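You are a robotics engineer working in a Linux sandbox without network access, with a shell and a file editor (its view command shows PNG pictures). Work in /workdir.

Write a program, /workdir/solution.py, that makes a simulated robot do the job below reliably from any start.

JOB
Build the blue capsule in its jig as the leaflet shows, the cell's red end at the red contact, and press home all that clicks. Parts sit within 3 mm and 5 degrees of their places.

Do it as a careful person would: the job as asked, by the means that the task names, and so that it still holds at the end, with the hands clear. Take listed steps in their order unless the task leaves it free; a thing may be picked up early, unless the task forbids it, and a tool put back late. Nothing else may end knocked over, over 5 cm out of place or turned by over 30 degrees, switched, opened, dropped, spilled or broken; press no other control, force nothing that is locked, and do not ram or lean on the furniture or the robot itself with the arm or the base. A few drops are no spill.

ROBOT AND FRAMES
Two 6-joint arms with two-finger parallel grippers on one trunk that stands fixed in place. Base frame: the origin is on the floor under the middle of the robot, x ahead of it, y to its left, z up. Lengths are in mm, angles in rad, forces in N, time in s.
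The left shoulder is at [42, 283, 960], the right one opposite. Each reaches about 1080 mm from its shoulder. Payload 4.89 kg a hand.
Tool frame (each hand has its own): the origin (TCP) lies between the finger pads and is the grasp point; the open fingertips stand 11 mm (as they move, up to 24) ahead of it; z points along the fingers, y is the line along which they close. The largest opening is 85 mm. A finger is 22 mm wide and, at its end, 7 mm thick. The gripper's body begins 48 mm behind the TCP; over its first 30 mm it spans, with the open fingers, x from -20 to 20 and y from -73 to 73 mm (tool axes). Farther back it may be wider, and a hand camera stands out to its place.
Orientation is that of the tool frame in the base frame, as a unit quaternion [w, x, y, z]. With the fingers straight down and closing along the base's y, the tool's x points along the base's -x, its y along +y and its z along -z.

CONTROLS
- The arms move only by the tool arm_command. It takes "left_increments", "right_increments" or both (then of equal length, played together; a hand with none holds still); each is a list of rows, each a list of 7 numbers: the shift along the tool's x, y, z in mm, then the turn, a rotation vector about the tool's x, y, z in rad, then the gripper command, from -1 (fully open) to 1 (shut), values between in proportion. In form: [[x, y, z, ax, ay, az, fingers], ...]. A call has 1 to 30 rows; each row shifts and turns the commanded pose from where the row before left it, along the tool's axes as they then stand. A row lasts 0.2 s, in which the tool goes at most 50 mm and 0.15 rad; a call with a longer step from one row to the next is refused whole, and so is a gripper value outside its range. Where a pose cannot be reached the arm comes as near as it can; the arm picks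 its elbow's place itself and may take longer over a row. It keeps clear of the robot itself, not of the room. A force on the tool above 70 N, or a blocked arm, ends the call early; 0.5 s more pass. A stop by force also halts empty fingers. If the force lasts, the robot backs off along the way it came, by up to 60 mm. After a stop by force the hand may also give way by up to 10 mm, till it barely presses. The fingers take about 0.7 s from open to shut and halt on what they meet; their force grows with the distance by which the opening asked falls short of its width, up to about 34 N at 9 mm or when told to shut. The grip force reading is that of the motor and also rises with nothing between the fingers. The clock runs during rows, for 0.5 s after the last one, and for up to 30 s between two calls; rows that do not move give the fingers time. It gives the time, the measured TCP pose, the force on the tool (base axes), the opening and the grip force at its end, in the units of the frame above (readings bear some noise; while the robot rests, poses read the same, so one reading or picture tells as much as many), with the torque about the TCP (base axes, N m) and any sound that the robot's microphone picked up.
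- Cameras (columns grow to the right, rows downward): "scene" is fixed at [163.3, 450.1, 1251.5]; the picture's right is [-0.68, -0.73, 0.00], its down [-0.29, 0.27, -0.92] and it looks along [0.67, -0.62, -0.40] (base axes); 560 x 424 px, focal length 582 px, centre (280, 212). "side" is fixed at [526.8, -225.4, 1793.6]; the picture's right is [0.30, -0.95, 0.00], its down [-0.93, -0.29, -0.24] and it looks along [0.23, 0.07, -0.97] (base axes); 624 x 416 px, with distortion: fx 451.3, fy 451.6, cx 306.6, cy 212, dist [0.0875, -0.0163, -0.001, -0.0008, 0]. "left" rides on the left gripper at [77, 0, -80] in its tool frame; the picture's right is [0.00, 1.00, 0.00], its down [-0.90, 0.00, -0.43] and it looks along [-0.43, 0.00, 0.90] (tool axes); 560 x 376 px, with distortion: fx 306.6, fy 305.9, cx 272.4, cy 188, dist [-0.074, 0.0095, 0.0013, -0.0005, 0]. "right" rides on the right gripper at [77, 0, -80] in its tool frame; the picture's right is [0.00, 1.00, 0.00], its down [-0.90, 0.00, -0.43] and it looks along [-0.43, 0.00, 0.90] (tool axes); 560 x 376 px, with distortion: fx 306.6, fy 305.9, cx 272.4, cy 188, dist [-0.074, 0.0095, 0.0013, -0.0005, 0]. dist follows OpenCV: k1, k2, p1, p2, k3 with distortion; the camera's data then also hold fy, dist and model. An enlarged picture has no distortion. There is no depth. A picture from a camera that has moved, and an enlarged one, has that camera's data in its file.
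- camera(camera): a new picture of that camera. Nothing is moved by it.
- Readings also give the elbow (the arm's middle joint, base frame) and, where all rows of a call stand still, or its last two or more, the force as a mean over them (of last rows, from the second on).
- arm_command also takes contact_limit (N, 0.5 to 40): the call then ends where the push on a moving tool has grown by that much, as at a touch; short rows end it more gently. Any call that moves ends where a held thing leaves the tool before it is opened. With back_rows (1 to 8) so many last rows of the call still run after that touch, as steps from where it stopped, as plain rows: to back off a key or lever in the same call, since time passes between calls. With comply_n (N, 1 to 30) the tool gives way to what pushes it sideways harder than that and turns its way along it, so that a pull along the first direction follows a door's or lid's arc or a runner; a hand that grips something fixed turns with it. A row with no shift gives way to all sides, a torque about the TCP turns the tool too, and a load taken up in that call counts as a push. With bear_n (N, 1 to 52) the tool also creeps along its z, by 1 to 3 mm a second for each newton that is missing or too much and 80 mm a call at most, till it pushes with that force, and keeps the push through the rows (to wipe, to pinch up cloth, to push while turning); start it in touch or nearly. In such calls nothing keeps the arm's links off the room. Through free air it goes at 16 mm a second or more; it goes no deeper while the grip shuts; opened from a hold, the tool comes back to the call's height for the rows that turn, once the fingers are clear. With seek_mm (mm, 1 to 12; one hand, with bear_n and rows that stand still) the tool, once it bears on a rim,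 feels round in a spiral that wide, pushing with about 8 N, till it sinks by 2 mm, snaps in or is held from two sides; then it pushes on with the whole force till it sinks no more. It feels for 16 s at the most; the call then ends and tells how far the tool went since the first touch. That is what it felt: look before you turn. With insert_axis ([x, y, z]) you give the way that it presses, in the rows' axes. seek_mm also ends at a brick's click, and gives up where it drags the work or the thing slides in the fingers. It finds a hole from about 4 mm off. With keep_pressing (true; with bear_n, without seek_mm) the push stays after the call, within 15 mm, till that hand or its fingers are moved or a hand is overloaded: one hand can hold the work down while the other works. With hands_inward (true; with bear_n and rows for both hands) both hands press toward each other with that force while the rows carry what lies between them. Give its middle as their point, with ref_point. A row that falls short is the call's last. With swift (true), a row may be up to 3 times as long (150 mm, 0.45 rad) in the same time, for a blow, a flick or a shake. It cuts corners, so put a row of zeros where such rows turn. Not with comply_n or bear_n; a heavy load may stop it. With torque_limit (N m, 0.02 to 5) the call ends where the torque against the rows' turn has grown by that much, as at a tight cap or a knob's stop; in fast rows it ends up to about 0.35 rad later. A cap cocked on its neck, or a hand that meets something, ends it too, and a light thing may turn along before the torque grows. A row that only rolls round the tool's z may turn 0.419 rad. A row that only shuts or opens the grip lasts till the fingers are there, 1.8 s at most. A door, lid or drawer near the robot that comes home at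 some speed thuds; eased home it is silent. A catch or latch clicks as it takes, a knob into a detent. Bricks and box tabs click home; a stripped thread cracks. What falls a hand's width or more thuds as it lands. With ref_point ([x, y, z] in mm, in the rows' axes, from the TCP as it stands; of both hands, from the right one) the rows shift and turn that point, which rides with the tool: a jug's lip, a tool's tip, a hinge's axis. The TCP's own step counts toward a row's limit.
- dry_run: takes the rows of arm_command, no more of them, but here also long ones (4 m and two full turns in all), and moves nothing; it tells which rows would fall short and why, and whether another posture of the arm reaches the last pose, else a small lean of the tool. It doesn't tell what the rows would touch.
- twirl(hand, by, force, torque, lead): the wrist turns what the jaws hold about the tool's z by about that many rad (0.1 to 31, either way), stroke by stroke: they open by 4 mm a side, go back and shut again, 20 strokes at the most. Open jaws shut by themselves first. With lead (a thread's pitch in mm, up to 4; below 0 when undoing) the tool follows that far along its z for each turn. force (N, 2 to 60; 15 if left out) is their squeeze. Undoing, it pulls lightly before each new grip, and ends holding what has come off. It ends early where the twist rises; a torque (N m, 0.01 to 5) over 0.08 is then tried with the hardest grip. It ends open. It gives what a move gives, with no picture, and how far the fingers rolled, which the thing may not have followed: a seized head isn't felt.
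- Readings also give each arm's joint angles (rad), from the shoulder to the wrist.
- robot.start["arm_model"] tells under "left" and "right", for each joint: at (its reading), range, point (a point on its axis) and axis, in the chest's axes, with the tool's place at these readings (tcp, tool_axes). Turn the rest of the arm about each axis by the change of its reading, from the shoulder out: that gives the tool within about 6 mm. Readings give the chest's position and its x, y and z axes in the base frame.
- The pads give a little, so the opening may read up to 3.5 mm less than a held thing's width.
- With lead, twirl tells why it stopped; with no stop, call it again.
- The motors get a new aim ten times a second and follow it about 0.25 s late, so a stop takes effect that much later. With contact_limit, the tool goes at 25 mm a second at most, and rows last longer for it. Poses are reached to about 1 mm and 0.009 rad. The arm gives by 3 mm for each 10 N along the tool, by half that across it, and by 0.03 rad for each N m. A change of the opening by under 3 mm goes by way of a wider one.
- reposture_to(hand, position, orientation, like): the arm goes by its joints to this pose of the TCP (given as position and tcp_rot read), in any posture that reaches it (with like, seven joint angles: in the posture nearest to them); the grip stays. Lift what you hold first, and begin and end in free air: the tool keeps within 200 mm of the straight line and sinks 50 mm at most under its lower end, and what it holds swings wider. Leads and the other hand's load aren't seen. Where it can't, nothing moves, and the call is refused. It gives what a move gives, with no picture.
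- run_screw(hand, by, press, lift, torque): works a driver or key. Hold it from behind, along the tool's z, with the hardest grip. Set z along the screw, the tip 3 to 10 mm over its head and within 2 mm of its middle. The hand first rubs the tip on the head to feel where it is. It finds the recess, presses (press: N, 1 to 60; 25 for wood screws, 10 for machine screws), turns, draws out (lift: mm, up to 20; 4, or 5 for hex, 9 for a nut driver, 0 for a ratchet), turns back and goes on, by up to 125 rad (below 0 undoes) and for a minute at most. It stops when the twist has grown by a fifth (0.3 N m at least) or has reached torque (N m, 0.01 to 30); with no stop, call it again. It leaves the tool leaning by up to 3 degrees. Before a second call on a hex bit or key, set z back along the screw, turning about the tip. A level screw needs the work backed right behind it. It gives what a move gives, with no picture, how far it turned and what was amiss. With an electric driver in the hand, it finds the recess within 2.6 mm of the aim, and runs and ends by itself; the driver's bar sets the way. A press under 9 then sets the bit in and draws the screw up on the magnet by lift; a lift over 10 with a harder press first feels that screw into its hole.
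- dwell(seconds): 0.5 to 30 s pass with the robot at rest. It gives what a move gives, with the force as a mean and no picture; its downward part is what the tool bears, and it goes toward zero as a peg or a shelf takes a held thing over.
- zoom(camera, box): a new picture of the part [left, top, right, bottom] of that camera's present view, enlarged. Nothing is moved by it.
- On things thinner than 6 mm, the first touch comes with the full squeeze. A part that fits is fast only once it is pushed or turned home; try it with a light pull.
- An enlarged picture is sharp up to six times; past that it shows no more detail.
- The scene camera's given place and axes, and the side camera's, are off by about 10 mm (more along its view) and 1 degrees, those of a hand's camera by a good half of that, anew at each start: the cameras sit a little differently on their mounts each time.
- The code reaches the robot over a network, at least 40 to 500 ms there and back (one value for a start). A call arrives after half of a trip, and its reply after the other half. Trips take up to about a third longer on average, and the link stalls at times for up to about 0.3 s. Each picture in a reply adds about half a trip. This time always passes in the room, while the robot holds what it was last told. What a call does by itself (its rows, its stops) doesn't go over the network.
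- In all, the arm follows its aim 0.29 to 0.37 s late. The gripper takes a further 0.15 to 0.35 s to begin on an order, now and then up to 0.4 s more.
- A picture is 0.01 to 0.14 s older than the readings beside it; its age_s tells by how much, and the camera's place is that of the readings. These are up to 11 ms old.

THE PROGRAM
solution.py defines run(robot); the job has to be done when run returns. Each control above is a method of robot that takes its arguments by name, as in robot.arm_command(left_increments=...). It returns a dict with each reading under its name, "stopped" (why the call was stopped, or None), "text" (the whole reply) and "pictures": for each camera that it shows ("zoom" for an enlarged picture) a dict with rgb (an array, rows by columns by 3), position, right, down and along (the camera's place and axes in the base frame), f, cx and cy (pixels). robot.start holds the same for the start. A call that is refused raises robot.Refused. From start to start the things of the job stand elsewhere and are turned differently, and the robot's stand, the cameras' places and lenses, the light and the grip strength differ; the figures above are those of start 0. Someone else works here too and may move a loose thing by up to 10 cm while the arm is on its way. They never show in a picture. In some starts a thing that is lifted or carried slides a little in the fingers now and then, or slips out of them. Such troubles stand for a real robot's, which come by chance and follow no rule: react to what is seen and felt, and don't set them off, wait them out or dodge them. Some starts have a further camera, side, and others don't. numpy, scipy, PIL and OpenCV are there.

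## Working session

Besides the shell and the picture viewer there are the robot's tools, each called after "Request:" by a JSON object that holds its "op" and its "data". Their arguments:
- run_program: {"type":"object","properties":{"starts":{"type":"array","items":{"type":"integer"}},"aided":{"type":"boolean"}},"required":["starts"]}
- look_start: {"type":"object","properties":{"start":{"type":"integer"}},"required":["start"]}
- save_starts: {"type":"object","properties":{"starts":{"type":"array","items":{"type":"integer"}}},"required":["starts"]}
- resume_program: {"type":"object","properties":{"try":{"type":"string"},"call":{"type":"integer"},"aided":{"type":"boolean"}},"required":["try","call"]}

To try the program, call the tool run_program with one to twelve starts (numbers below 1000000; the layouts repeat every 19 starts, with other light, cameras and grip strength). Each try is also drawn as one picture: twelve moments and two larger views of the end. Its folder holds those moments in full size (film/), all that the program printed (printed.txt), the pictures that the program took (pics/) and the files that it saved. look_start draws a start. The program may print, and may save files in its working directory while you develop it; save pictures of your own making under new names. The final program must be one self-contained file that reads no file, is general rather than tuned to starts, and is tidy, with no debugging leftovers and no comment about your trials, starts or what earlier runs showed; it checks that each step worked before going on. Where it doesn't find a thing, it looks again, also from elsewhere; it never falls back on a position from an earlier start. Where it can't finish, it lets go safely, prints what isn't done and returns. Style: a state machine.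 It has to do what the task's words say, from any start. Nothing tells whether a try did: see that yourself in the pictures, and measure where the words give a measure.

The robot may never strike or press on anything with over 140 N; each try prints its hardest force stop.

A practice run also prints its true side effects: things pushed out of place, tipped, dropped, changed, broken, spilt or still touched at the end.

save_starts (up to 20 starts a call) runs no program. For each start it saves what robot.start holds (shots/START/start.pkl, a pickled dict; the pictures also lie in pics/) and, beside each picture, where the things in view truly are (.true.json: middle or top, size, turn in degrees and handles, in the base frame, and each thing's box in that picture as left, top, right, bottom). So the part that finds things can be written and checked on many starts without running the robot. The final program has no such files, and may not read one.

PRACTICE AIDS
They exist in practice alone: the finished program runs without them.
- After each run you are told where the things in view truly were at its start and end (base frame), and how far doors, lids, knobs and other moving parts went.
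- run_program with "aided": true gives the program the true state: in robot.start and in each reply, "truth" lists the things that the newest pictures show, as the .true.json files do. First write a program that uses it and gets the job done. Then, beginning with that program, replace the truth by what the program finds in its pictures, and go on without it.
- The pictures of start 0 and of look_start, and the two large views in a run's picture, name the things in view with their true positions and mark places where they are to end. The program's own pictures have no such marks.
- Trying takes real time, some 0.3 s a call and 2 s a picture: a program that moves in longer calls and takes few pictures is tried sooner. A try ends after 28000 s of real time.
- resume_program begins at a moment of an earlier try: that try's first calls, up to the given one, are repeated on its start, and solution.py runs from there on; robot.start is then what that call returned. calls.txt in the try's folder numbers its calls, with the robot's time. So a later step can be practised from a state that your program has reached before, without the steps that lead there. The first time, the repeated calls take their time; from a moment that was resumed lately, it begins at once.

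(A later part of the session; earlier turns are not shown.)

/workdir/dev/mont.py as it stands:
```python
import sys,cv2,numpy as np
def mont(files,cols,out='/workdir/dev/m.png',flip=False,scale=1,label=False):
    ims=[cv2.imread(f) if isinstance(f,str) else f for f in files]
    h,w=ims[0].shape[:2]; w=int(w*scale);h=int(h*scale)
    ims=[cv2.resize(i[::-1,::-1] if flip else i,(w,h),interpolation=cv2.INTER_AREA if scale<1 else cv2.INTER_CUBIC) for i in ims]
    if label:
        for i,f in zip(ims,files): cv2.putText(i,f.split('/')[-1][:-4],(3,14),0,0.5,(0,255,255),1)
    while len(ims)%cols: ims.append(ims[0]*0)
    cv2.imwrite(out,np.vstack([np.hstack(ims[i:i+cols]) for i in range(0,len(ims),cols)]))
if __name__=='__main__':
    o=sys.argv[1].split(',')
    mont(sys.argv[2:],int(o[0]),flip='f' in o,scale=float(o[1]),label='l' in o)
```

```bash
cd /workdir; cat src/28_kinds.py src/25_models.py src/68_steps.py
```

```text
# ------------------------------------------------------------------------ kinds of part

Hold = collections.namedtuple("Hold", "centre halves azimuths")
# The slack is how much less than the width the opening may read once the fingers hold the thing.
Grasps = collections.namedtuple("Grasps", "tools width costs slack", defaults=[4.5])


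class Kind:
    """A sort of thing: its model, the turns that leave it the same, and where to grip it.

    The first of its paints is the telltale one.
    The hold is a box or a cylinder of the model, with the directions to close on it from.
    Its rest is the way up in which it is built in. Flipped about its pivot, it looks most nearly the same.
    """

    def __init__(self, name, faces, paints, hold=None, turned=False, half_turn=None, most_lean=1.1, rest=pose(),
                 pivot=None):
        self.name, self.paints, self.hold = name, paints, hold
        self.turned, self.most_lean, self.rest = turned, most_lean, rest
        self.round = turned or bool(hold) and len(hold.azimuths) > 4
        self.shape = Shape(faces)
        pivot = pivot or (hold.centre if hold else self.shape.middle)
        self.flips = pose(pivot) @ spin(np.pi * np.eye(3)) @ inverse(pose(pivot))
        self.twins = np.array([pose()] + ([] if half_turn is None else [self.flips[np.argmax(half_turn)]]))
        spins = spin(around(24 if turned else 1)[:, None] * Z)
        self.symmetries = (self.twins[:, None] @ spins).reshape(-1, 4, 4)

    def nearest(self, at, other, by_sight=False):
        """Of the poses that are, or only look, just like this one, that which is turned most like the other."""
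        twins = at @ self.twins
        if self.turned or by_sight and self.round:
            twins = np.array([pose(twin[:3, 3], swing(other[:3, 2], twin[:3, 2]) @ other[:3, :3])
                              for twin in twins])
        return twins[np.argmax((twins[:, :3, :3] * other[:3, :3]).sum((1, 2)))]

    def offset(self, at, goal):
        """How far a pose's middle is from the goal's, and by what angle it is turned."""
        goal = self.nearest(goal, at)
        return (apply(at, self.shape.middle) - apply(goal, self.shape.middle),
                length(rotvec(at[:3, :3] @ goal[:3, :3].T)))

    def tilt(self, at):
        """By what angle a thing at this pose would have to be tipped to rest the right way up."""
        return angle_between((at @ self.symmetries @ inverse(self.rest))[:, :3, 2], Z).min()

    def alike(self, at, other, distance, angle):
        shift, twist = self.offset(at, other)
        return length(shift) < distance and twist < angle

    def turns(self):
        """Ways in which it might lie, to begin a search with."""
        if self.shape.radius > 60:
            return turn(around(40)[:, None] * Z)
        if self.round:
            ups = np.r_[all_directions(72), direction(around(24))]
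            return np.array([swing(Z, up) for up in ups])
        ups = np.r_[np.eye(3), -np.eye(3), direction(around(8), 0.5), direction(around(4), 1.05)]
        return np.concatenate([turn(around(18)[:, None] * Z) @ swing(up, Z) for up in ups])

    def grasps(self):
        """Sets of tool poses, in the model's frame, at which the pads have a good hold from above."""
        return [self.grasps_from(azimuth, inverse(self.rest)) for azimuth in self.hold.azimuths]

    def odd_grasps(self):
        """The same from the side and from below."""
        return [self.grasps_from(azimuth, spin(Y * np.pi / 2 * quarters) @ inverse(self.rest))
                for azimuth in self.hold.azimuths for quarters in (1, 2)]

    def grasps_from(self, azimuth, facing):
        flat = not self.round
        half_x, half_y, half_z = np.abs(turn(Z * azimuth * flat) @ self.hold.halves)
        tip = tip_length(2 * half_y)
        leans = np.arange(-6, 7) * np.radians(11.25)
        lean, depth, side = grid(leans[np.abs(leans) <= self.most_lean],
                                 np.arange(-half_z + 4, half_z + 8, max(1.1, half_z / 6)), np.arange(-12, 13, 3))
        tools = (facing @ spin(lean[:, None] * Y) @ pose(axes=axes_from(Y, -Z))
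                 @ pose(side[:, None] * X + (depth - tip)[:, None] * Z))
        face = np.stack(grid(np.linspace(-half_x, half_x, 15) * flat, [0], np.linspace(-half_z, half_z, 41)), -1)
        touch = apply(inverse(tools), face)
        beyond = np.abs(touch[..., ::2] - [0, tip - PAD_LENGTH / 2]) - [PAD_HALF_WIDTH, PAD_LENGTH / 2]
        covered = length(np.maximum(beyond + PAD_CORNER, 0)) < PAD_CORNER - 0.5
        count = np.maximum(covered.sum(1), 1)[:, None]
        middle = np.einsum("gn,gni->gi", covered, touch) / count
        span = np.sqrt(12 * (covered * length(touch - middle[:, None]) ** 2 / count).sum(1))
        bite = tip - middle[:, 2]
        costs = 12 / np.clip(span, 1, 16) + 5 / np.clip(bite, 1, 6) + 0.06 * np.abs(middle[:, 0]) + 0.02 * np.abs(side)
        tools = pose(self.hold.centre, turn(Z * azimuth)) @ tools
        good = np.flatnonzero((span > 4) & (bite > 2) & (np.abs(middle[:, 0]) < 8.5))
        good = good[self.clears(tools[good], 2 * half_y + 4)]
        return Grasps(tools[good], 2 * half_y, costs[good])

    def clears(self, tools, opening):
        """Whether the gripper, at these poses in the model's frame, keeps off the thing."""
        own = apply(inverse(tools), self.shape.probes)
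        return ~np.any([(np.abs(apply(inverse(at), own)) < np.add(halves, 1)).all(-1).any(-1)
                        for at, halves in finger_boxes(opening) + body_boxes(opening)], 0)

    def rough_grasps(self, at):
        """Grips from above across a thing as it lies. It may turn in them, so they only serve to move it."""
        yaw, lean, slope, side, depth = grid(around(24), [0, -0.4, 0.4, -0.8, 0.8], [0, -0.25, 0.25],
                                             np.linspace(-0.5, 0.5, 5), [-1, 2, 5])
        tools = (inverse(at) @ pose(apply(at, np.array(self.hold.centre)), turn(yaw[:, None] * Z))
                 @ pose(side[:, None] * self.shape.radius * X) @ spin(lean[:, None] * Y) @ spin(slope[:, None] * X)
                 @ pose(axes=axes_from(Y, -Z)) @ pose(depth[:, None] * Z))
        x, y, z = apply(inverse(tools), self.shape.probes).transpose(2, 0, 1)
        passed = (np.abs(x) < PAD_HALF_WIDTH + 1 + 15 * np.abs(lean[:, None])) & (z < 1)
        low, high = np.where(passed, y, 0).min(1), np.where(passed, y, 0).max(1)
        bite = np.minimum(PAD_HALF_WIDTH - np.abs(x), -z).max(1)
        widths = np.where(bite > 5, 3 * np.ceil((high - low) / 3), np.inf)
        wedge = np.ptp(np.where(passed & (x > -2), y, 0), axis=1) - np.ptp(np.where(passed & (x < 2), y, 0), axis=1)
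        costs = (1.5 * np.abs(side) + 0.3 * (5 - depth) + 3 * np.abs(slope) + 0.4 * np.abs(wedge)
                 + 4 * np.log(widths / widths.min()))
        for width in np.unique(widths[widths < 55]):
            same = np.flatnonzero(widths == width)
            centred = tools[same] @ pose((low + high)[same, None] / 2 * Y - tip_length(width) * Z)
            clear = self.clears(centred, width + 4)
            yield Grasps(centred[clear], float(width), costs[same[clear]], slack=width - 3)


LOWER_SHELL = Kind("lower shell", lower_shell_faces(), ["blue"])
CELL = Kind("cell", cell_faces(), ["green"], Hold((0, 0, 32.4), (8.95, 8.95, 11), [0]),
            turned=True, most_lean=0.8, rest=spin(Y * np.pi / 2))
SENSOR = Kind("sensor", sensor_faces(), ["brass", "gloss black"], Hold((0, 0, 17), (10.95, 10.95, 16), [0]), turned=True)
CARTRIDGE = Kind("drying cartridge", cartridge_faces(), ["orange", "white"], Hold((0, 0, 18), (7, 7, 17), [0]),
                 turned=True, half_turn=X)
BUFFER = Kind("rubber buffer", buffer_faces(), ["black"], Hold((0, 0, 18), (11.5, 11.5, 17.5), [0]),
              turned=True, half_turn=X)
BOARD = Kind("logger board", board_faces(), ["green"], Hold((-23.06, 0, 7.6), (9.65, 8.7, 6.1), around(4)),
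             pivot=(0, 0, 0.75))
RADIO = Kind("radio module", radio_faces(), ["red"], Hold((0, 0, 11.2), (9.8, 7.3, 5.25), around(4)))
BEEPER = Kind("beeper module", beeper_faces(), ["black"], Hold((0, 0, 10.7), (6.97, 6.97, 4.4), around(12) / 2),
              half_turn=Z)
UPPER_SHELL = Kind("upper shell", upper_shell_faces(), ["blue"], Hold((0, 0, 8), (14, 28.75, 8), [0]),
                   half_turn=Z, most_lean=0.65)
PIN = Kind("push pin", pin_faces(), ["grey"], Hold((0, 0, 17.9), (6.96, 6.96, 3.6), [0]), turned=True)
BUNG = Kind("rubber bung", bung_faces(), ["black"], Hold((0, 0, 10.1), (9.47, 9.47, 3.4), [0]), turned=True)
BLOCKS = [Kind("kitting block", box("black", 0, 0, x, y, 0, 18)[:-1] + patch("slate", 0, 0, 18, x, y), ["slate"],
               half_turn=Z) for x, y in ((75, 70), (85, 95))]
SHELL_HULL = Shape(loft("blue", capsule_rings(LOWER_WALL)), 2)
JIG = Kind("jig", jig_faces(), ["steel"])
PARTS = [CELL, SENSOR, CARTRIDGE, BUFFER, BOARD, RADIO, BEEPER, UPPER_SHELL, PIN, BUNG]
# -------------------------------------------------------------------- the things of the job
# Each model stands upright on its origin. The lower shell's x runs toward its red contact.

POST_X, PILLAR_XS, PILLAR_Y = 74.2, (-52.1, 4.0), 15.45
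SENSOR_X, CARTRIDGE_X = 28.6, 52.1
FLOOR_Z, RIM_Z, PILLAR_Z = 2.9, 26.0, 27.0
RADIO_SOCKET, BEEPER_SOCKET, SOCKET_Z = (2.0, 0.0), (26.0, 2.0), 8.0
LEG_ROOTS = np.stack(grid([-3, 3], [0], np.linspace(3.6, 5.4, 5)), -1)


def capsule_rings(profile):
    return [(z, 100 - inset, 28.75 - inset, 23.75 - inset) for z, inset in profile]


LOWER_WALL = [(0, 8), (1.1, 4), (4, 1.1), (8, 0), (RIM_Z, 0)]


def lower_shell_faces():
    faces = loft("blue", capsule_rings(LOWER_WALL + [(RIM_Z, 2), (8, 2), (5.1, 3), (3, 5.1), (FLOOR_Z, 8)]))
    for side in (-1, 1):
        faces += lathe("blue", [(FLOOR_Z, 5.5), (46.6, 5.5), (47, 5.1), (47, 3.9), (45.8, 2.76), (35, 2.76)],
                       side * POST_X)
        faces += box("blue", side * 96.6, 0, 1, 4.5, 18, 31.4)
        for x in (-66.5, 66.5):
            faces += box("blue", x, side * 25.3, 4.5, 1, 18, 31.4)
        for x in PILLAR_XS:
            faces += lathe("blue", [(FLOOR_Z, 2.95), (PILLAR_Z, 2.95)], x, side * PILLAR_Y)
            faces += box("blue", x, side * 10.9, 3, 1.47, FLOOR_Z, 19)
    for x in PILLAR_XS:
        faces += lathe("blue", [(PILLAR_Z, 1.56), (30.7, 1.56), (32.5, 0.6)], x, -PILLAR_Y)
        faces += box("blue", x, 0, 3, 9.4, FLOOR_Z, 6)
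    for x, bore in ((SENSOR_X, 11.42), (CARTRIDGE_X, 7.43)):
        faces += lathe("blue", [(FLOOR_Z, bore + 1.6), (13.8, bore + 1.6), (13.8, bore + 0.8), (13, bore),
                                (FLOOR_Z, bore)], x, closed=False)
    return (faces + box("red", 10.15, 0, 1.31, 5, FLOOR_Z, 20.2) + box("red", 10.88, 0, 0.58, 5, 20.21, 24)
            + box("steel", -58.98, 0, 0.58, 5, FLOOR_Z, 24))


def jig_faces():
    faces = box("steel", 0, 0, 124, 54, -8, 0)
    for end in (-1, 1):
        faces += box("white", end * 104.2, 0, 3.9, 12, 0, 17)
        for side in (-1, 1):
            faces += box("white", end * 62, side * 33.2, 11, 3.9, 0, 17)
            faces += lathe("steel", [(0, 4.5), (3, 3)], end * 116, side * 46)
    return faces


def upper_shell_faces():
    fillet = [(16 + 10 * np.sin(a), 10 - 10 * np.cos(a)) for a in np.linspace(0, np.pi / 2, 5)]
    faces = loft("blue", capsule_rings([(20, 4), (16, 2), (0, 2), (0, 0)] + fillet))
    for x, radius in ((-POST_X, 3.05), (0, 6.4), (POST_X, 3.05)):
        faces += patch("any", x, 0, 26, radius)
    return faces


def board_faces():
    return (box("green", 0, 0, 37, 20, 0, 1.5) + box("steel", -23.06, 0, 9.65, 8.7, 1.5, 13.7)
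            + patch("any", -29.1, -PILLAR_Y, 1.5, 1.86) + patch("any", 27.0, -PILLAR_Y, 1.5, 1.86)
            + box("white", *RADIO_SOCKET, 9.84, 6.75, 1.5, SOCKET_Z)
            + box("white", *BEEPER_SOCKET, 6.82, 6.82, 1.5, SOCKET_Z))


def radio_faces():
    blade = [(0, 0.7, 0.2, 0), (1.4, 2, 0.58, 0), (5.9, 2, 0.58, 0)]
    return (box("red", 0, 0, 9.8, 7.3, 5.9, 16.45) + patch("white", 0, -5.2, 16.45, 8, 0.93)
            + loft("steel", blade, pose([5, 0, 0])) + loft("steel", blade, pose([-5, 0, 0], turn(Z * np.pi / 2))))


def beeper_faces():
    leg = [(0, 0.3), (1.5, 0.76), (5.8, 0.76)]
    return (lathe("black", [(5.8, 6.67), (6.1, 6.97), (15, 6.97), (15.6, 6.37)])
            + patch("steel", 0, 0, 15.6, 1.27) + lathe("steel", leg, -3) + lathe("steel", leg, 3))


def cell_faces():
    return (lathe("green", [(0, 8.35), (0.6, 8.95), (53.4, 8.95, "red"), (64.2, 8.95, "green"), (64.8, 8.35)])
            + patch("steel", 0, 0, 64.8, 4))


def sensor_faces():
    return lathe("brass", [(0, 9.95), (1, 10.95), (33, 10.95), (34, 9.95)]) + patch("gloss black", 0, 0, 34, 7.05)


def cartridge_faces():
    return lathe("chalk", [(0, 6), (1, 7), (12, 7, "orange"), (24, 7, "chalk"), (35, 7), (36, 6)])


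def buffer_faces():
    return lathe("black", [(34.5, 5.9), (1.5, 5.9), (0, 7.4), (0, 11.1), (0.4, 11.5), (35.6, 11.5),
                           (36, 11.1), (36, 7.4), (34.5, 5.9)], closed=False)


def pin_faces():
    return lathe("grey", [(0, 1.5), (1.2, 2.46), (13.7, 2.46), (13.7, 6.4), (14.25, 6.96), (21.3, 6.96), (22.3, 6)])


def bung_faces():
    return lathe("black", [(0, 4.75), (1.3, 5.85), (5.57, 5.85), (5.57, 8.3), (6.75, 9.47), (13.37, 9.47),
                           (14.57, 8.27)])
# --------------------------------------------------------------------- the leaflet's steps

# A part's seat is given in its base's frame. It first meets its guides depth mm above the seat.
# It is eased into them with the touch, and pushed home with the force at most, both in N.
# One that clicks has points to press on, along its base.
Step = collections.namedtuple("Step", "kind base seat depth touch force press_points", defaults=[()])
STEPS = [
    Step(CELL, LOWER_SHELL, shifted(CELL.rest, [-56.45, 0, 15]), 18.0, 8, 24, [0]),
    Step(SENSOR, LOWER_SHELL, pose([SENSOR_X, 0, FLOOR_Z]), 10.9, 7, 12),
    Step(CARTRIDGE, LOWER_SHELL, pose([CARTRIDGE_X, 0, FLOOR_Z]), 10.9, 7, 12),
    *(Step(BUFFER, LOWER_SHELL, pose([x, 0, FLOOR_Z]), 44.1, 10, 15) for x in (-POST_X, POST_X)),
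    Step(BOARD, LOWER_SHELL, pose([-23, 0, PILLAR_Z]), 5.5, 4, 7),
    Step(BEEPER, BOARD, pose([*BEEPER_SOCKET, SOCKET_Z - 5.8]), 5.8, 6, 18, [0]),
    Step(RADIO, BOARD, pose([*RADIO_SOCKET, SOCKET_Z - 5.9]), 5.9, 6, 18, [0]),
    Step(UPPER_SHELL, LOWER_SHELL, pose([0, 0, RIM_Z]), 5.4, 8, 30, [-55, 55]),
    *(Step(PIN, UPPER_SHELL, pose([x, 0, 26 - 13.2]), 13.2, 6, 25, [0]) for x in (-POST_X, POST_X)),
    Step(BUNG, UPPER_SHELL, pose([0, 0, 26 - 5.57]), 5.57, 14, 25, [0]),
]
```

```bash
cd /workdir; cat src/35_recognise.py src/45_bench.py; ls runs/035_start197 | grep -E "v07[3-9]"
```

```text
# ------------------------------------------------------------------------- recognising

LEAST_GRADE, SURE_GRADE = 0.25, 0.7


class Thing:
    """Something of a known kind at a pose; the grade tells how well the pictures bear it out."""

    def __init__(self, kind, at, grade=1.0):
        self.kind, self.at, self.grade = kind, at, grade

    @property
    def middle(self):
        return apply(self.at, self.kind.shape.middle)

    @property
    def lowest(self):
        return apply(self.at, self.kind.shape.corners)[:, 2].min()


def guesses(kind, views, place, doubt, floor, keep=10):
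    """Rough fits of a kind near a place, all different and the best first."""
    patches = [Patch(view, place, kind.shape.radius + doubt + 4) for view in views]
    things = []
    for at, score in zip(*search(kind.shape, patches, kind.turns, place, doubt, floor, keep)):
        if not any(kind.alike(at, thing.at, 2.5, 0.3) for thing in things):
            things.append(Thing(kind, at, score))
    return things


def fitted(kind, views, at, reaches=(2, 1.2, 0.7, 0.4), **options):
    at, support = refine(kind.shape, views, at, reaches, **options)
    return Thing(kind, at, support * colour_fit(kind, views, at))


def recognise(kind, views, place, doubt, floor, terrain=None):
    """The best exact fit of a kind near a place; it may also lie the other way round.

    A thing neither sinks into the floor nor floats over the terrain, and a block stands flat.
    """
    def fit(at):
        reaches = (6, 4, 2, 1.2, 0.7, 0.4)[2 * (kind.shape.radius < 60):]
        if kind in BLOCKS:
            at = pose([*at[:2, 3], floor], swing(at[:3, 2], Z) @ at[:3, :3])
            return fitted(kind, views, at, reaches, least_share=0.7, loose=(20, 20, 0.3, 0.001, 0.001, 1))
        thing = fitted(kind, views, at, reaches, least_share=0.7)
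        upside_down = kind.nearest(thing.at, pose())[2, 2] < -0.7
        gap = terrain.headroom(apply(thing.at, kind.shape.points), 2) if terrain else 0
        thing.grade -= 0.1 * max(floor - 2.5 - thing.lowest, 0) + 0.02 * max(gap - 6, 0) + 0.06 * upside_down
        return thing

    rough = guesses(kind, views, place, doubt, floor)
    if terrain and rough[0].grade < 0.3 - 0.1 * (views[0].lights == SHADY):
        return Thing(kind, rough[0].at, 0.0)
    rough = [thing for thing in rough if thing.grade > 0.8 * rough[0].grade]
    best = best_of(fit(thing.at) for thing in rough[:3])
    if best.grade < 0.55 < rough[0].grade:
        best = best_of([best] + [fit(thing.at) for thing in rough[3:]])
    if best.grade < LEAST_GRADE or kind not in PARTS:
        return best
    return best_of([best] + [fit(best.at @ flip) for flip in kind.flips[:1 if kind.turned else 3]])


def best_of(things):
    return max(things, key=lambda thing: thing.grade)
# ------------------------------------------------------------------------------- bench

USUAL_LEVEL = 750.0  # a workbench's usual height, for the first look only


class Terrain:
    """The height of whatever stands on the table, for each square mm."""

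    CORNER, SIZE = np.array([450, -950]), np.array([900, 1600])

    def __init__(self, level, clouds):
        heights = np.full(self.SIZE.prod(), level, np.float32)
        for cloud in clouds:
            np.maximum.at(heights, self.cells(cloud), cloud[:, 2].astype(np.float32))
        self.maps = {0: heights.reshape(self.SIZE)}

    def cells(self, points):
        rows, columns = (np.clip(points[..., i] - (self.CORNER[i] - 0.5), 0, self.SIZE[i] - 1).astype(np.int32)
                         for i in (0, 1))
        return rows * self.SIZE[1] + columns

    def heights(self, points, margin):
        """The greatest height within margin mm of each point."""
        if margin not in self.maps:
            form = cv2.MORPH_ELLIPSE if margin < 25 else cv2.MORPH_RECT
            self.maps[margin] = cv2.dilate(self.maps[0], cv2.getStructuringElement(form, (2 * margin + 1,) * 2))
        return self.maps[margin].take(self.cells(points))

    def headroom(self, points, margin):
        return (points[..., 2] - self.heights(points, margin)).min(-1)


class Bench:
    """What is known of the table: its level, the leaflet, and the things on it."""

    def __init__(self):
        self.level = USUAL_LEVEL
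        self.unseen = 65.0  # how tall the things may be that are not known
        self.table = np.zeros((0, 2))  # an outline round all that has been seen to stand on it
        self.leaflet = None
        self.things = []
        self.drawn = None, None

    def extend_table(self):
        corners = [apply(thing.at, thing.kind.shape.corners)[:, :2] for thing in self.things if thing.grade > 0.6]
        self.table = cv2.convexHull(np.concatenate([self.table] + corners, dtype=np.float32))[:, 0]

    def bears(self, points):
        """Which of these points are known to lie over the table."""
        return np.array([cv2.pointPolygonTest(self.table, (x, y), False) > 0 for x, y, _ in points], bool)

    def solids(self, but=()):
        solids = [(thing.kind.shape, thing.at) for thing in self.things if thing not in but]
        return solids + [(self.leaflet, pose())] * (self.leaflet is not None)

    def terrain(self, but=()):
        solids = self.solids(but)
        key = [self.level] + [(id(shape), at.tobytes()) for shape, at in solids]
        if key != self.drawn[0]:
            self.drawn = key, Terrain(key[0], [apply(at, shape.cloud) for shape, at in solids])
        return self.drawn[1]

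    def screen(self, views, place, radius, but=()):
        """Tells the views which known things may hide what lies round a place."""
        for view in views:
            line = np.linspace(place, view.eye, 60)
            view.screens = np.concatenate([view.hands] + [
                apply(at, shape.triangles) - Z for shape, at in self.solids(but)
                if length(line - apply(at, shape.middle)).min() < radius + shape.radius])
        return views
v0730_loc.jpg
v0746_loc.jpg
v0757_hand.jpg
v0774_seat.jpg
```

```bash
cd /workdir; cat src/65_handling.py; grep -n -A60 "DROP upper" runs/035_start196/log.txt | cut -c1-220 | head -120
```

```text
# ------------------------------------------------------------------------ handling parts

def poking(points, axes):
    """Tool poses with these axes at which the shut fingertips stand 3 mm over these points."""
    tools = pose(points - axes[..., 2] * tip_length(0), axes)
    return shifted(tools, (points[..., 2] + 3 - apply(tools, fingertip_points(0, 30))[..., 2].min(1))[:, None] * Z)


class Fitter(Hand):
    """A hand that takes, fits and presses parts."""

    @property
    def load_at(self):
        return self.at @ self.load.at

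    def holds(self):
        return self.load is not None and self.opening > max(self.load_width - 5, 2)

    def fly(self, poses, opening=None):
        super().fly(poses, opening)
        if self.load and not self.holds():
            raise Trouble(f"the {self.load.kind.name} slipped out of the fingers")

    def tool_for(self, at):
        """The tool pose that puts the load at this pose."""
        return at @ inverse(self.load.at)

    def inspect(self, place, radius):
        """Close views of a place from several sides."""
        views, distance = [], max(190, 2.3 * radius)
        for slant in (0.95, 0.6, 0.35):
            self.go_and_see(place, [distance, distance + 70, distance + 160], lambda tools, sights: (
                np.abs(angle_between(sights, Z) - slant) + sameness(sights, views, place)))
            views.append(self.look(place, 2 * radius + 12))
        return views

    def clear_of(self, thing, tool):
        """The shift that takes the fingers from a grasp to just above the thing."""
        way = way_out(tool)
        rise = (apply(thing.at, thing.kind.shape.corners)[:, 2].max()
                - apply(tool, fingertip_points(30, 30))[:, 2].min())
        return way * (rise + 12) / way[2]

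    def take(self, thing, plan):
        """From above a thing, goes down, grips it and lifts it."""
        above = self.aim.copy()
        if not self.approach(plan.pick[:3, 3], 5):
            self.move(above, step=10)
            raise Trouble(f"the fingers met something beside the {thing.kind.name}")
        self.set_fingers(0)
        if not plan.width - plan.slack < self.opening < plan.width + 2:
            self.set_fingers(plan.width + PICK_PLAY)
            self.move(above, step=10)
            raise Trouble(f"the grip on the {thing.kind.name} failed")
        self.load, self.load_width = thing, min(plan.width, round(self.opening) + 2.0)
        self.bench.things.remove(thing)
        thing.at = inverse(self.at) @ thing.at
        thing.at[1, 3] -= apply(thing.at, np.array(thing.kind.hold.centre))[1]
        self.move(shifted(self.aim, 15 * Z), step=5)

    def gauge_load(self, views):
        """Fits the load's pose in the fingers to these views; it may have slid or turned there."""
        kind, expected = self.load.kind, self.load_at

        def judged(thing):
            """Whatever else it does, a held part stays midway between the pads."""
            held = inverse(self.at) @ kind.nearest(thing.at, expected, by_sight=True)
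            astray = abs(apply(held, np.array(kind.hold.centre))[1]) + 15 * abs(held[1, 2] - self.load.at[1, 2])
            return Thing(kind, held, thing.grade - 0.1 * max(astray - 2, 0))

        seen = judged(fitted(kind, views, expected, (3, 2, 1.2, 0.7, 0.4)))
        if seen.grade < SURE_GRADE:
            other = judged(recognise(kind, views, apply(expected, kind.shape.middle), 10, -np.inf))
            log('      searched', other.grade, kind.offset(other.at, self.load.at))
            seen = other if other.grade > seen.grade + 0.05 else seen
        log('    in hand', seen.grade, kind.offset(seen.at, self.load.at))
        if seen.grade < 0.3:
            raise Trouble(f"the {kind.name} is not seen between the fingers")
        self.load.at = seen.at

    def handiest(self, goals):
        """Of these poses for the load, that which the hand takes most easily; None if it can't."""
        tools, width = self.tool_for(goals), self.load_width
        costs = stance_costs(self, tools, (width, width + RELEASE_PLAY), self.bench.terrain(), gap=0)
        costs += 0.3 * length(np.transpose(self.angles(tools)[1:]) - self.angles(self.aim)[1:])
        return goals[costs.argmin()] if np.isfinite(costs.min()) else None

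    def back_off(self):
        """Goes straight up out of whatever is near. A load that is held fast down there is let go."""
        self.set_fingers(self.asked_opening)
        lack = min(FLYING_HEIGHT - self.headroom(self.aim, [self.opening]), 80)
        if lack > 2 and self.feel(lack * Z, 14, step=5) and self.holds():
            self.release()

    def creep(self, height, force):
        """Lets the load sink to a height by steps that never push harder than this. Tells whether it did."""
        for _ in range(16):
            push = max(self.force[2], 0)
            if self.load_at[2, 3] < height or push > 0.85 * force or not self.holds():
                break
            self.follow([shifted(self.aim, -min((force - push) / STIFFNESS, 1.5) * Z)] * 3)
            log('      creep', self.load_at[:3,3]-height*Z, self.force)
        return self.load_at[2, 3] < height

    def seek(self, force, radius):
        """Bears down on the load and feels round with it till it sinks."""
        self.follow([self.aim] * 3, bear_n=force, seek_mm=radius, insert_axis=[*map(float, -self.aim[2, :3])])
        log('    seek', self.load_at[:3,3], self.force)

    def lower(self, goal, limit, step=2.0):
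        """Lowers the load till it bears with this force. Gives its height above the goal."""
        self.feel((goal[2, 3] - self.load_at[2, 3] - 2 - 0.4 * limit) * Z, limit, step)
        log('    lower', limit, self.load_at[:3,3]-goal[:3,3], 'F', self.force)
        return self.load_at[2, 3] - goal[2, 3]

    def release(self, play=RELEASE_PLAY):
        """Lets go of the load and draws the fingers off it."""
        thing, self.load.at = self.load, self.load_at
        self.load = None
        self.bench.things.append(thing)
        self.set_fingers(self.load_width + play)
        self.move(shifted(self.aim, self.clear_of(thing, self.aim)), step=6)

    def press(self, point, force):
        """Presses straight down on a point with the shut fingertips."""
        yaw, azimuth, slant = grid(around(12), around(8), [0, 0.2, 0.4, 0.6])
        tools = poking(point, axes_from(direction(yaw), -direction(azimuth, slant)))
        costs = stance_costs(self, tools, [0], self.bench.terrain()) + 2 * slant
        costs += 0.1 * np.abs(self.angles(tools)[3] - self.angles(self.aim)[3])
        if not np.isfinite(costs.min()):
            raise Trouble(f"the {self.name} hand can't get at the place to press")
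        above = tools[costs.argmin()]
        self.travel(above, 0)
        self.feel(-(8 + 0.4 * force) * Z, force, step=1.5)
        log('    press', force, apply(self.at, fingertip_points(0, 30))[:, 2].min()-point[2], 'F', self.force)
        self.move(shifted(above, 10 * Z), step=6)

    def rake(self, thing):
        """Slides a thing along a clear way, best toward the robot, with the shut fingertips behind it."""
        bench, shape, outward = self.bench, thing.kind.shape, azimuth_of(thing.middle - self.base)
        heading, slant, roll, gap, side = grid(np.linspace(-1.5, 1.5, 9), [0, 0.4, 0.6, 0.8], np.linspace(-2.8, 2.8, 5),
                                               np.arange(6, 40, 4), np.linspace(-0.6, 0.6, 5))
        ways, spread = -direction(outward + heading), apply(thing.at, shape.probes[::3])
        aims = (thing.middle - 0.3 * (thing.middle[2] - thing.lowest) * Z
                + shape.radius * side[:, None] * np.cross(Z, ways))
        in_line = np.abs(np.cross(ways[:, None], spread - aims[:, None])[..., 2]) < 8
        behind = np.where(in_line, dot(aims[:, None] - spread, ways[:, None]), 0).max(1) + gap
        axes = axes_from(direction(outward + np.pi / 2), direction(outward, np.pi - slant)) @ turn(roll[:, None] * Z)
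        tools = poking(aims - behind[:, None] * ways, axes)
        costs = stance_costs(self, tools, [0], bench.terrain()) + 0.05 * gap + 7 * side ** 2
        free = np.lexsort((costs, heading)).reshape(9, -1)[:, :150].ravel()  # the cheapest for each heading
        terrain, strokes, free = bench.terrain(but=[thing]), np.zeros(len(tools)), free[np.isfinite(costs[free])]
        spread = spread[terrain.heights(spread, 8) < thing.lowest + 4]
        for stroke in range(10, 81, 10):
            shifts = stroke * ways[free]
            free = free[np.isfinite(stance_costs(self, shifted(tools[free], shifts), [0], terrain))
                        & (terrain.heights(spread + shifts[:, None], 8) < thing.lowest + 4).all(1)
                        & bench.bears(thing.middle + shifts)]
            strokes[free] = stroke
        costs += np.where(strokes >= 30, -(1 + 4 * np.cos(heading)) * strokes / 80, np.inf)
        if not np.isfinite(costs.min()):
            bench.things.remove(thing)
            raise Trouble(f"there is no way to take the {thing.kind.name}")
        tool, way, stroke, side = (each[costs.argmin()] for each in (tools, ways, strokes, side))
        log('  rake', costs.min(), way, stroke, behind[costs.argmin()], slant[costs.argmin()], roll[costs.argmin()], side)
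        self.travel(shifted(tool, 30 * Z), 0)
        if self.approach(tool[:3, 3], 4):
            self.feel(stroke * way, 6, step=5)
            thing.at = shifted(thing.at, way * max(way @ (self.at - tool)[:3, 3] - 8, 0) / (1 + 3 * side ** 2))
        self.move(shifted(self.aim, 30 * Z - 5 * way), step=6)
336:[621] DROP upper shell 15 20 [ 1.24 -0.64 69.4 ]
337-[622] TROUBLE test drop
338-[622] STATE recover 8 cpu 87 clock 1104.90
339-[623] STATE look_again 8 cpu 87 clock 1106.00
340-[629]   located upper shell [ 807.2 -245.1  754.7] yaw -90.0 tilt 5.6 0.65 moved [  0.31   0.83 -32.94]
341-[629] STATE choose_grasp 8 cpu 88 clock 1115.20
342-[629] STATE draw_near 8 cpu 88 clock 1115.20
343-[629]   rake 0.10 [-0.21 -0.98 -0.  ] 80.00 6.00 0.00 0.00 -0.60
344-[635] STATE look_again 8 cpu 89 clock 1133.90
345-[641]   located upper shell [ 807.  -245.3  754.1] yaw 90.1 tilt 5.5 0.70 moved [ 7.18 33.54 -0.55]
346-[641] STATE choose_grasp 8 cpu 90 clock 1142.60
347-[641] STATE draw_near 8 cpu 91 clock 1142.60
348-[641]   rake 0.10 [-0.21 -0.98 -0.  ] 80.00 6.00 0.00 0.00 -0.60
349-[647] STATE look_again 8 cpu 91 clock 1160.00
350-[653]   located upper shell [ 807.4 -245.3  753.5] yaw -90.1 tilt 4.4 0.69 moved [ 7.63 33.98 -0.64]
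351-[653] STATE choose_grasp 8 cpu 92 clock 1168.80
352-[653] STATE draw_near 8 cpu 93 clock 1168.80
353-[653]   rake 0.10 [-0.21 -0.98 -0.  ] 80.00 6.00 0.00 0.00 -0.60
354-[659] STATE look_again 8 cpu 93 clock 1186.10
355-[665]   located upper shell [ 806.4 -247.2  755. ] yaw 91.3 tilt 5.0 0.00 moved [ 6.13 30.95  1.49]
356-[665] STATE search 8 cpu 94 clock 1194.80
357-[679]   stock kitting block [806.   7. 749.] 0.90; kitting block [ 737. -491.  749.] 0.80; push pin [ 682. -610.  753.] 0.83; push pin [ 908. -270.  750.] 0.75; rubber bung [ 724. -337.  748.] 0.79; upper shell [ 924
358-[679] STATE next_step 8 cpu 95 clock 1202.10
359-[679] STATE locate 8 cpu 95 clock 1202.10
360-[685]   located upper shell [ 924.1 -333.8  766.1] yaw 92.3 tilt 179.7 0.78 moved [-0.42 -0.25 -7.88]
361-[685]     forgot [('push pin', ([ 908.25, -270.01,  750.2 ]), (0.7458364096523771))] for upper shell [ 924.08 -333.77  753.09] 0.78
362-[685] STATE choose_grasp 8 cpu 96 clock 1216.00
363-[685]   plan 5.01 best 1.72 right w 57.50 tilt 33.77 tip [3.98 0.   7.45] FERRY [ 678.  -205.   839.8] yaw -155.2 tilt 90.0
364-[685] STATE pick 8 cpu 96 clock 1216.00
365-[687]   hover support 0.83
366-[692]   took 58.20 57.50
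367-[692] STATE set_down 8 cpu 96 clock 1228.60
368-[694]    reply {'contact_limit': 3} stopped in row 11 (right hand)
369-[694]     lower 3 [-0.38  0.14 -0.22] F [ 0.8 -0.5  0.4]
370-[696] STATE locate 8 cpu 96 clock 1244.20
371-[702]   located upper shell [ 707.  -226.3  811.4] yaw -27.6 tilt 1.8 0.00 moved [ 17.56 -16.77 -15.11]
372-[702] STATE search 8 cpu 97 clock 1253.40
373-[702] STATE survey 8 cpu 97 clock 1253.40
374-[752]   stock kitting block [806.   6. 748.] 0.97; kitting block [ 737. -491.  749.] 0.98; push pin [ 681. -611.  752.] 0.81; push pin [ 764. -313.  768.] 0.57; rubber bung [ 724. -338.  748.] 0.75
375-[752] STATE next_step 8 cpu 104 clock 1288.70
376-[752] STATE search 8 cpu 104 clock 1288.70
377-[752] STATE search_shell 8 cpu 104 clock 1288.70
378-[758]   located upper shell [ 807.5 -245.1  773.6] yaw -90.0 tilt 179.8 0.53 moved [  0.44 -59.85 -13.22]
379-[764]   located upper shell [ 765.6 -271.9  772.7] yaw -35.4 tilt 16.1 0.45 moved [-45.11 -26.33  11.38]
380-[770]   located upper shell [ 771.3 -261.7  759.7] yaw -26.1 tilt 9.1 0.41 moved [-37.65  42.69  -1.25]
381-[770] STATE locate 8 cpu 108 clock 1325.10
382-[776]   located upper shell [ 764.5 -263.7  754. ] yaw -27.4 tilt 14.0 0.35 moved [-41.73 -15.72   6.08]
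383-[776] STATE search 8 cpu 109 clock 1335.10
384-[776] STATE survey 8 cpu 109 clock 1335.10
385-[825]   stock kitting block [807.   6. 749.] 0.93; kitting block [ 737. -490.  749.] 0.85; push pin [ 682. -610.  753.] 0.81; push pin [ 758. -225.  749.] 0.51; rubber bung [ 724. -337.  748.] 0.80
386-[825] STATE next_step 8 cpu 116 clock 1370.50
387-[825] STATE search 8 cpu 116 clock 1370.50
388-[839]   stock kitting block [807.   6. 749.] 0.93; kitting block [ 737. -490.  749.] 0.85; push pin [ 682. -610.  753.] 0.81; push pin [ 758. -225.  749.] 0.51; rubber bung [ 724. -337.  748.] 0.80
389-[839] STATE next_step 8 cpu 117 clock 1384.00
390-[839] END 8
```

```bash
cd /workdir; export OMP_NUM_THREADS=1; python dev/mont.py "1,0.7" runs/035_start197/v0746_loc.jpg runs/035_start197/v0757_hand.jpg runs/035_start197/v0774_seat.jpg; python -c "
from PIL import Image; print(Image.open('dev/m.png').size)"; cp dev/m.png dev/m2.png; python dev/mont.py "1,0.7" runs/035_start196/v0629_loc.jpg runs/035_start196/v0702_loc.jpg
```

```text
(1176, 789)
```

View /workdir/dev/m2.png

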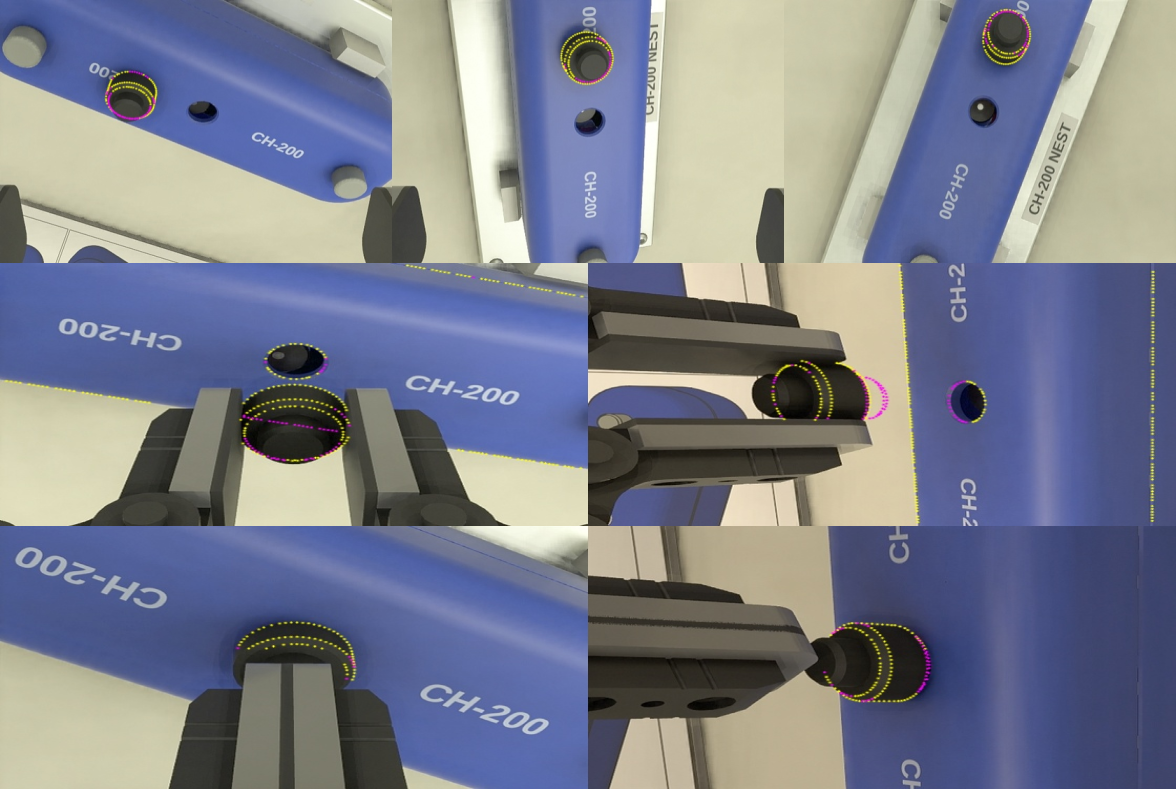

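View /workdir/dev/m.png

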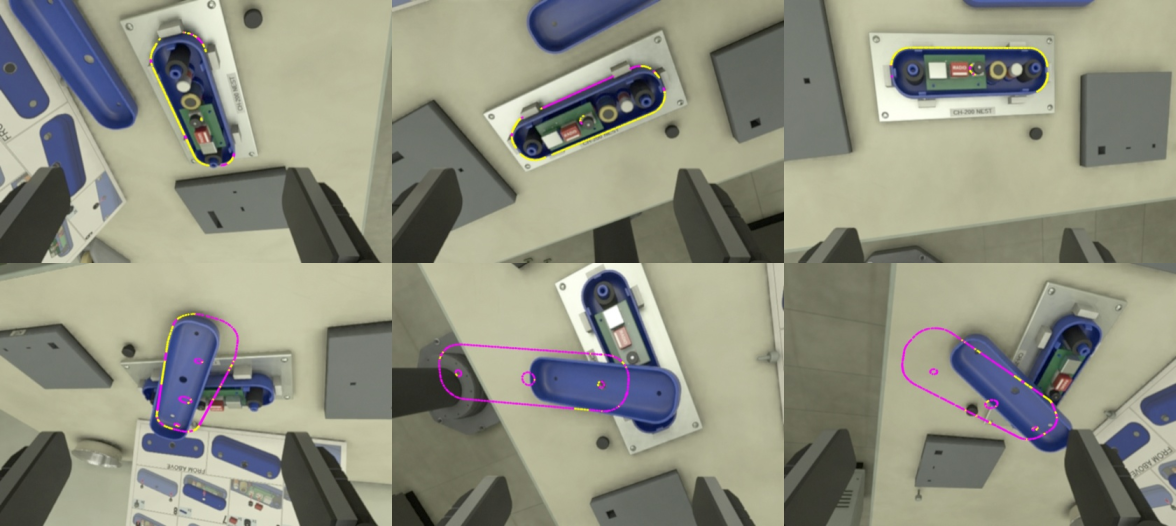

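```bash
cd /workdir; for r in 020 023 029 032 033 034 035; do grep -H "slipped\|not seen between\|no longer" runs/${r}_start*/printed.txt | cut -c1-140; done
```

```text
runs/020_start100/printed.txt:pick: the radio module is no longer where it was
runs/020_start95/printed.txt:pick: the cell is no longer where it was
runs/023_start116/printed.txt:pick: the drying cartridge is no longer where it was
runs/023_start118/printed.txt:pick: the upper shell is no longer where it was
runs/023_start123/printed.txt:pick: the rubber buffer is no longer where it was
runs/023_start128/printed.txt:pick: the radio module is no longer where it was
runs/029_start143/printed.txt:pick: the rubber buffer is no longer where it was
runs/029_start148/printed.txt:pick: the push pin is no longer where it was
runs/032_start155/printed.txt:pick: the beeper module is no longer where it was
runs/033_start171/printed.txt:pick: the logger board is no longer where it was
runs/033_start175/printed.txt:pick: the rubber buffer is no longer where it was
runs/033_start177/printed.txt:find_legs: the beeper module slipped out of the fingers
```

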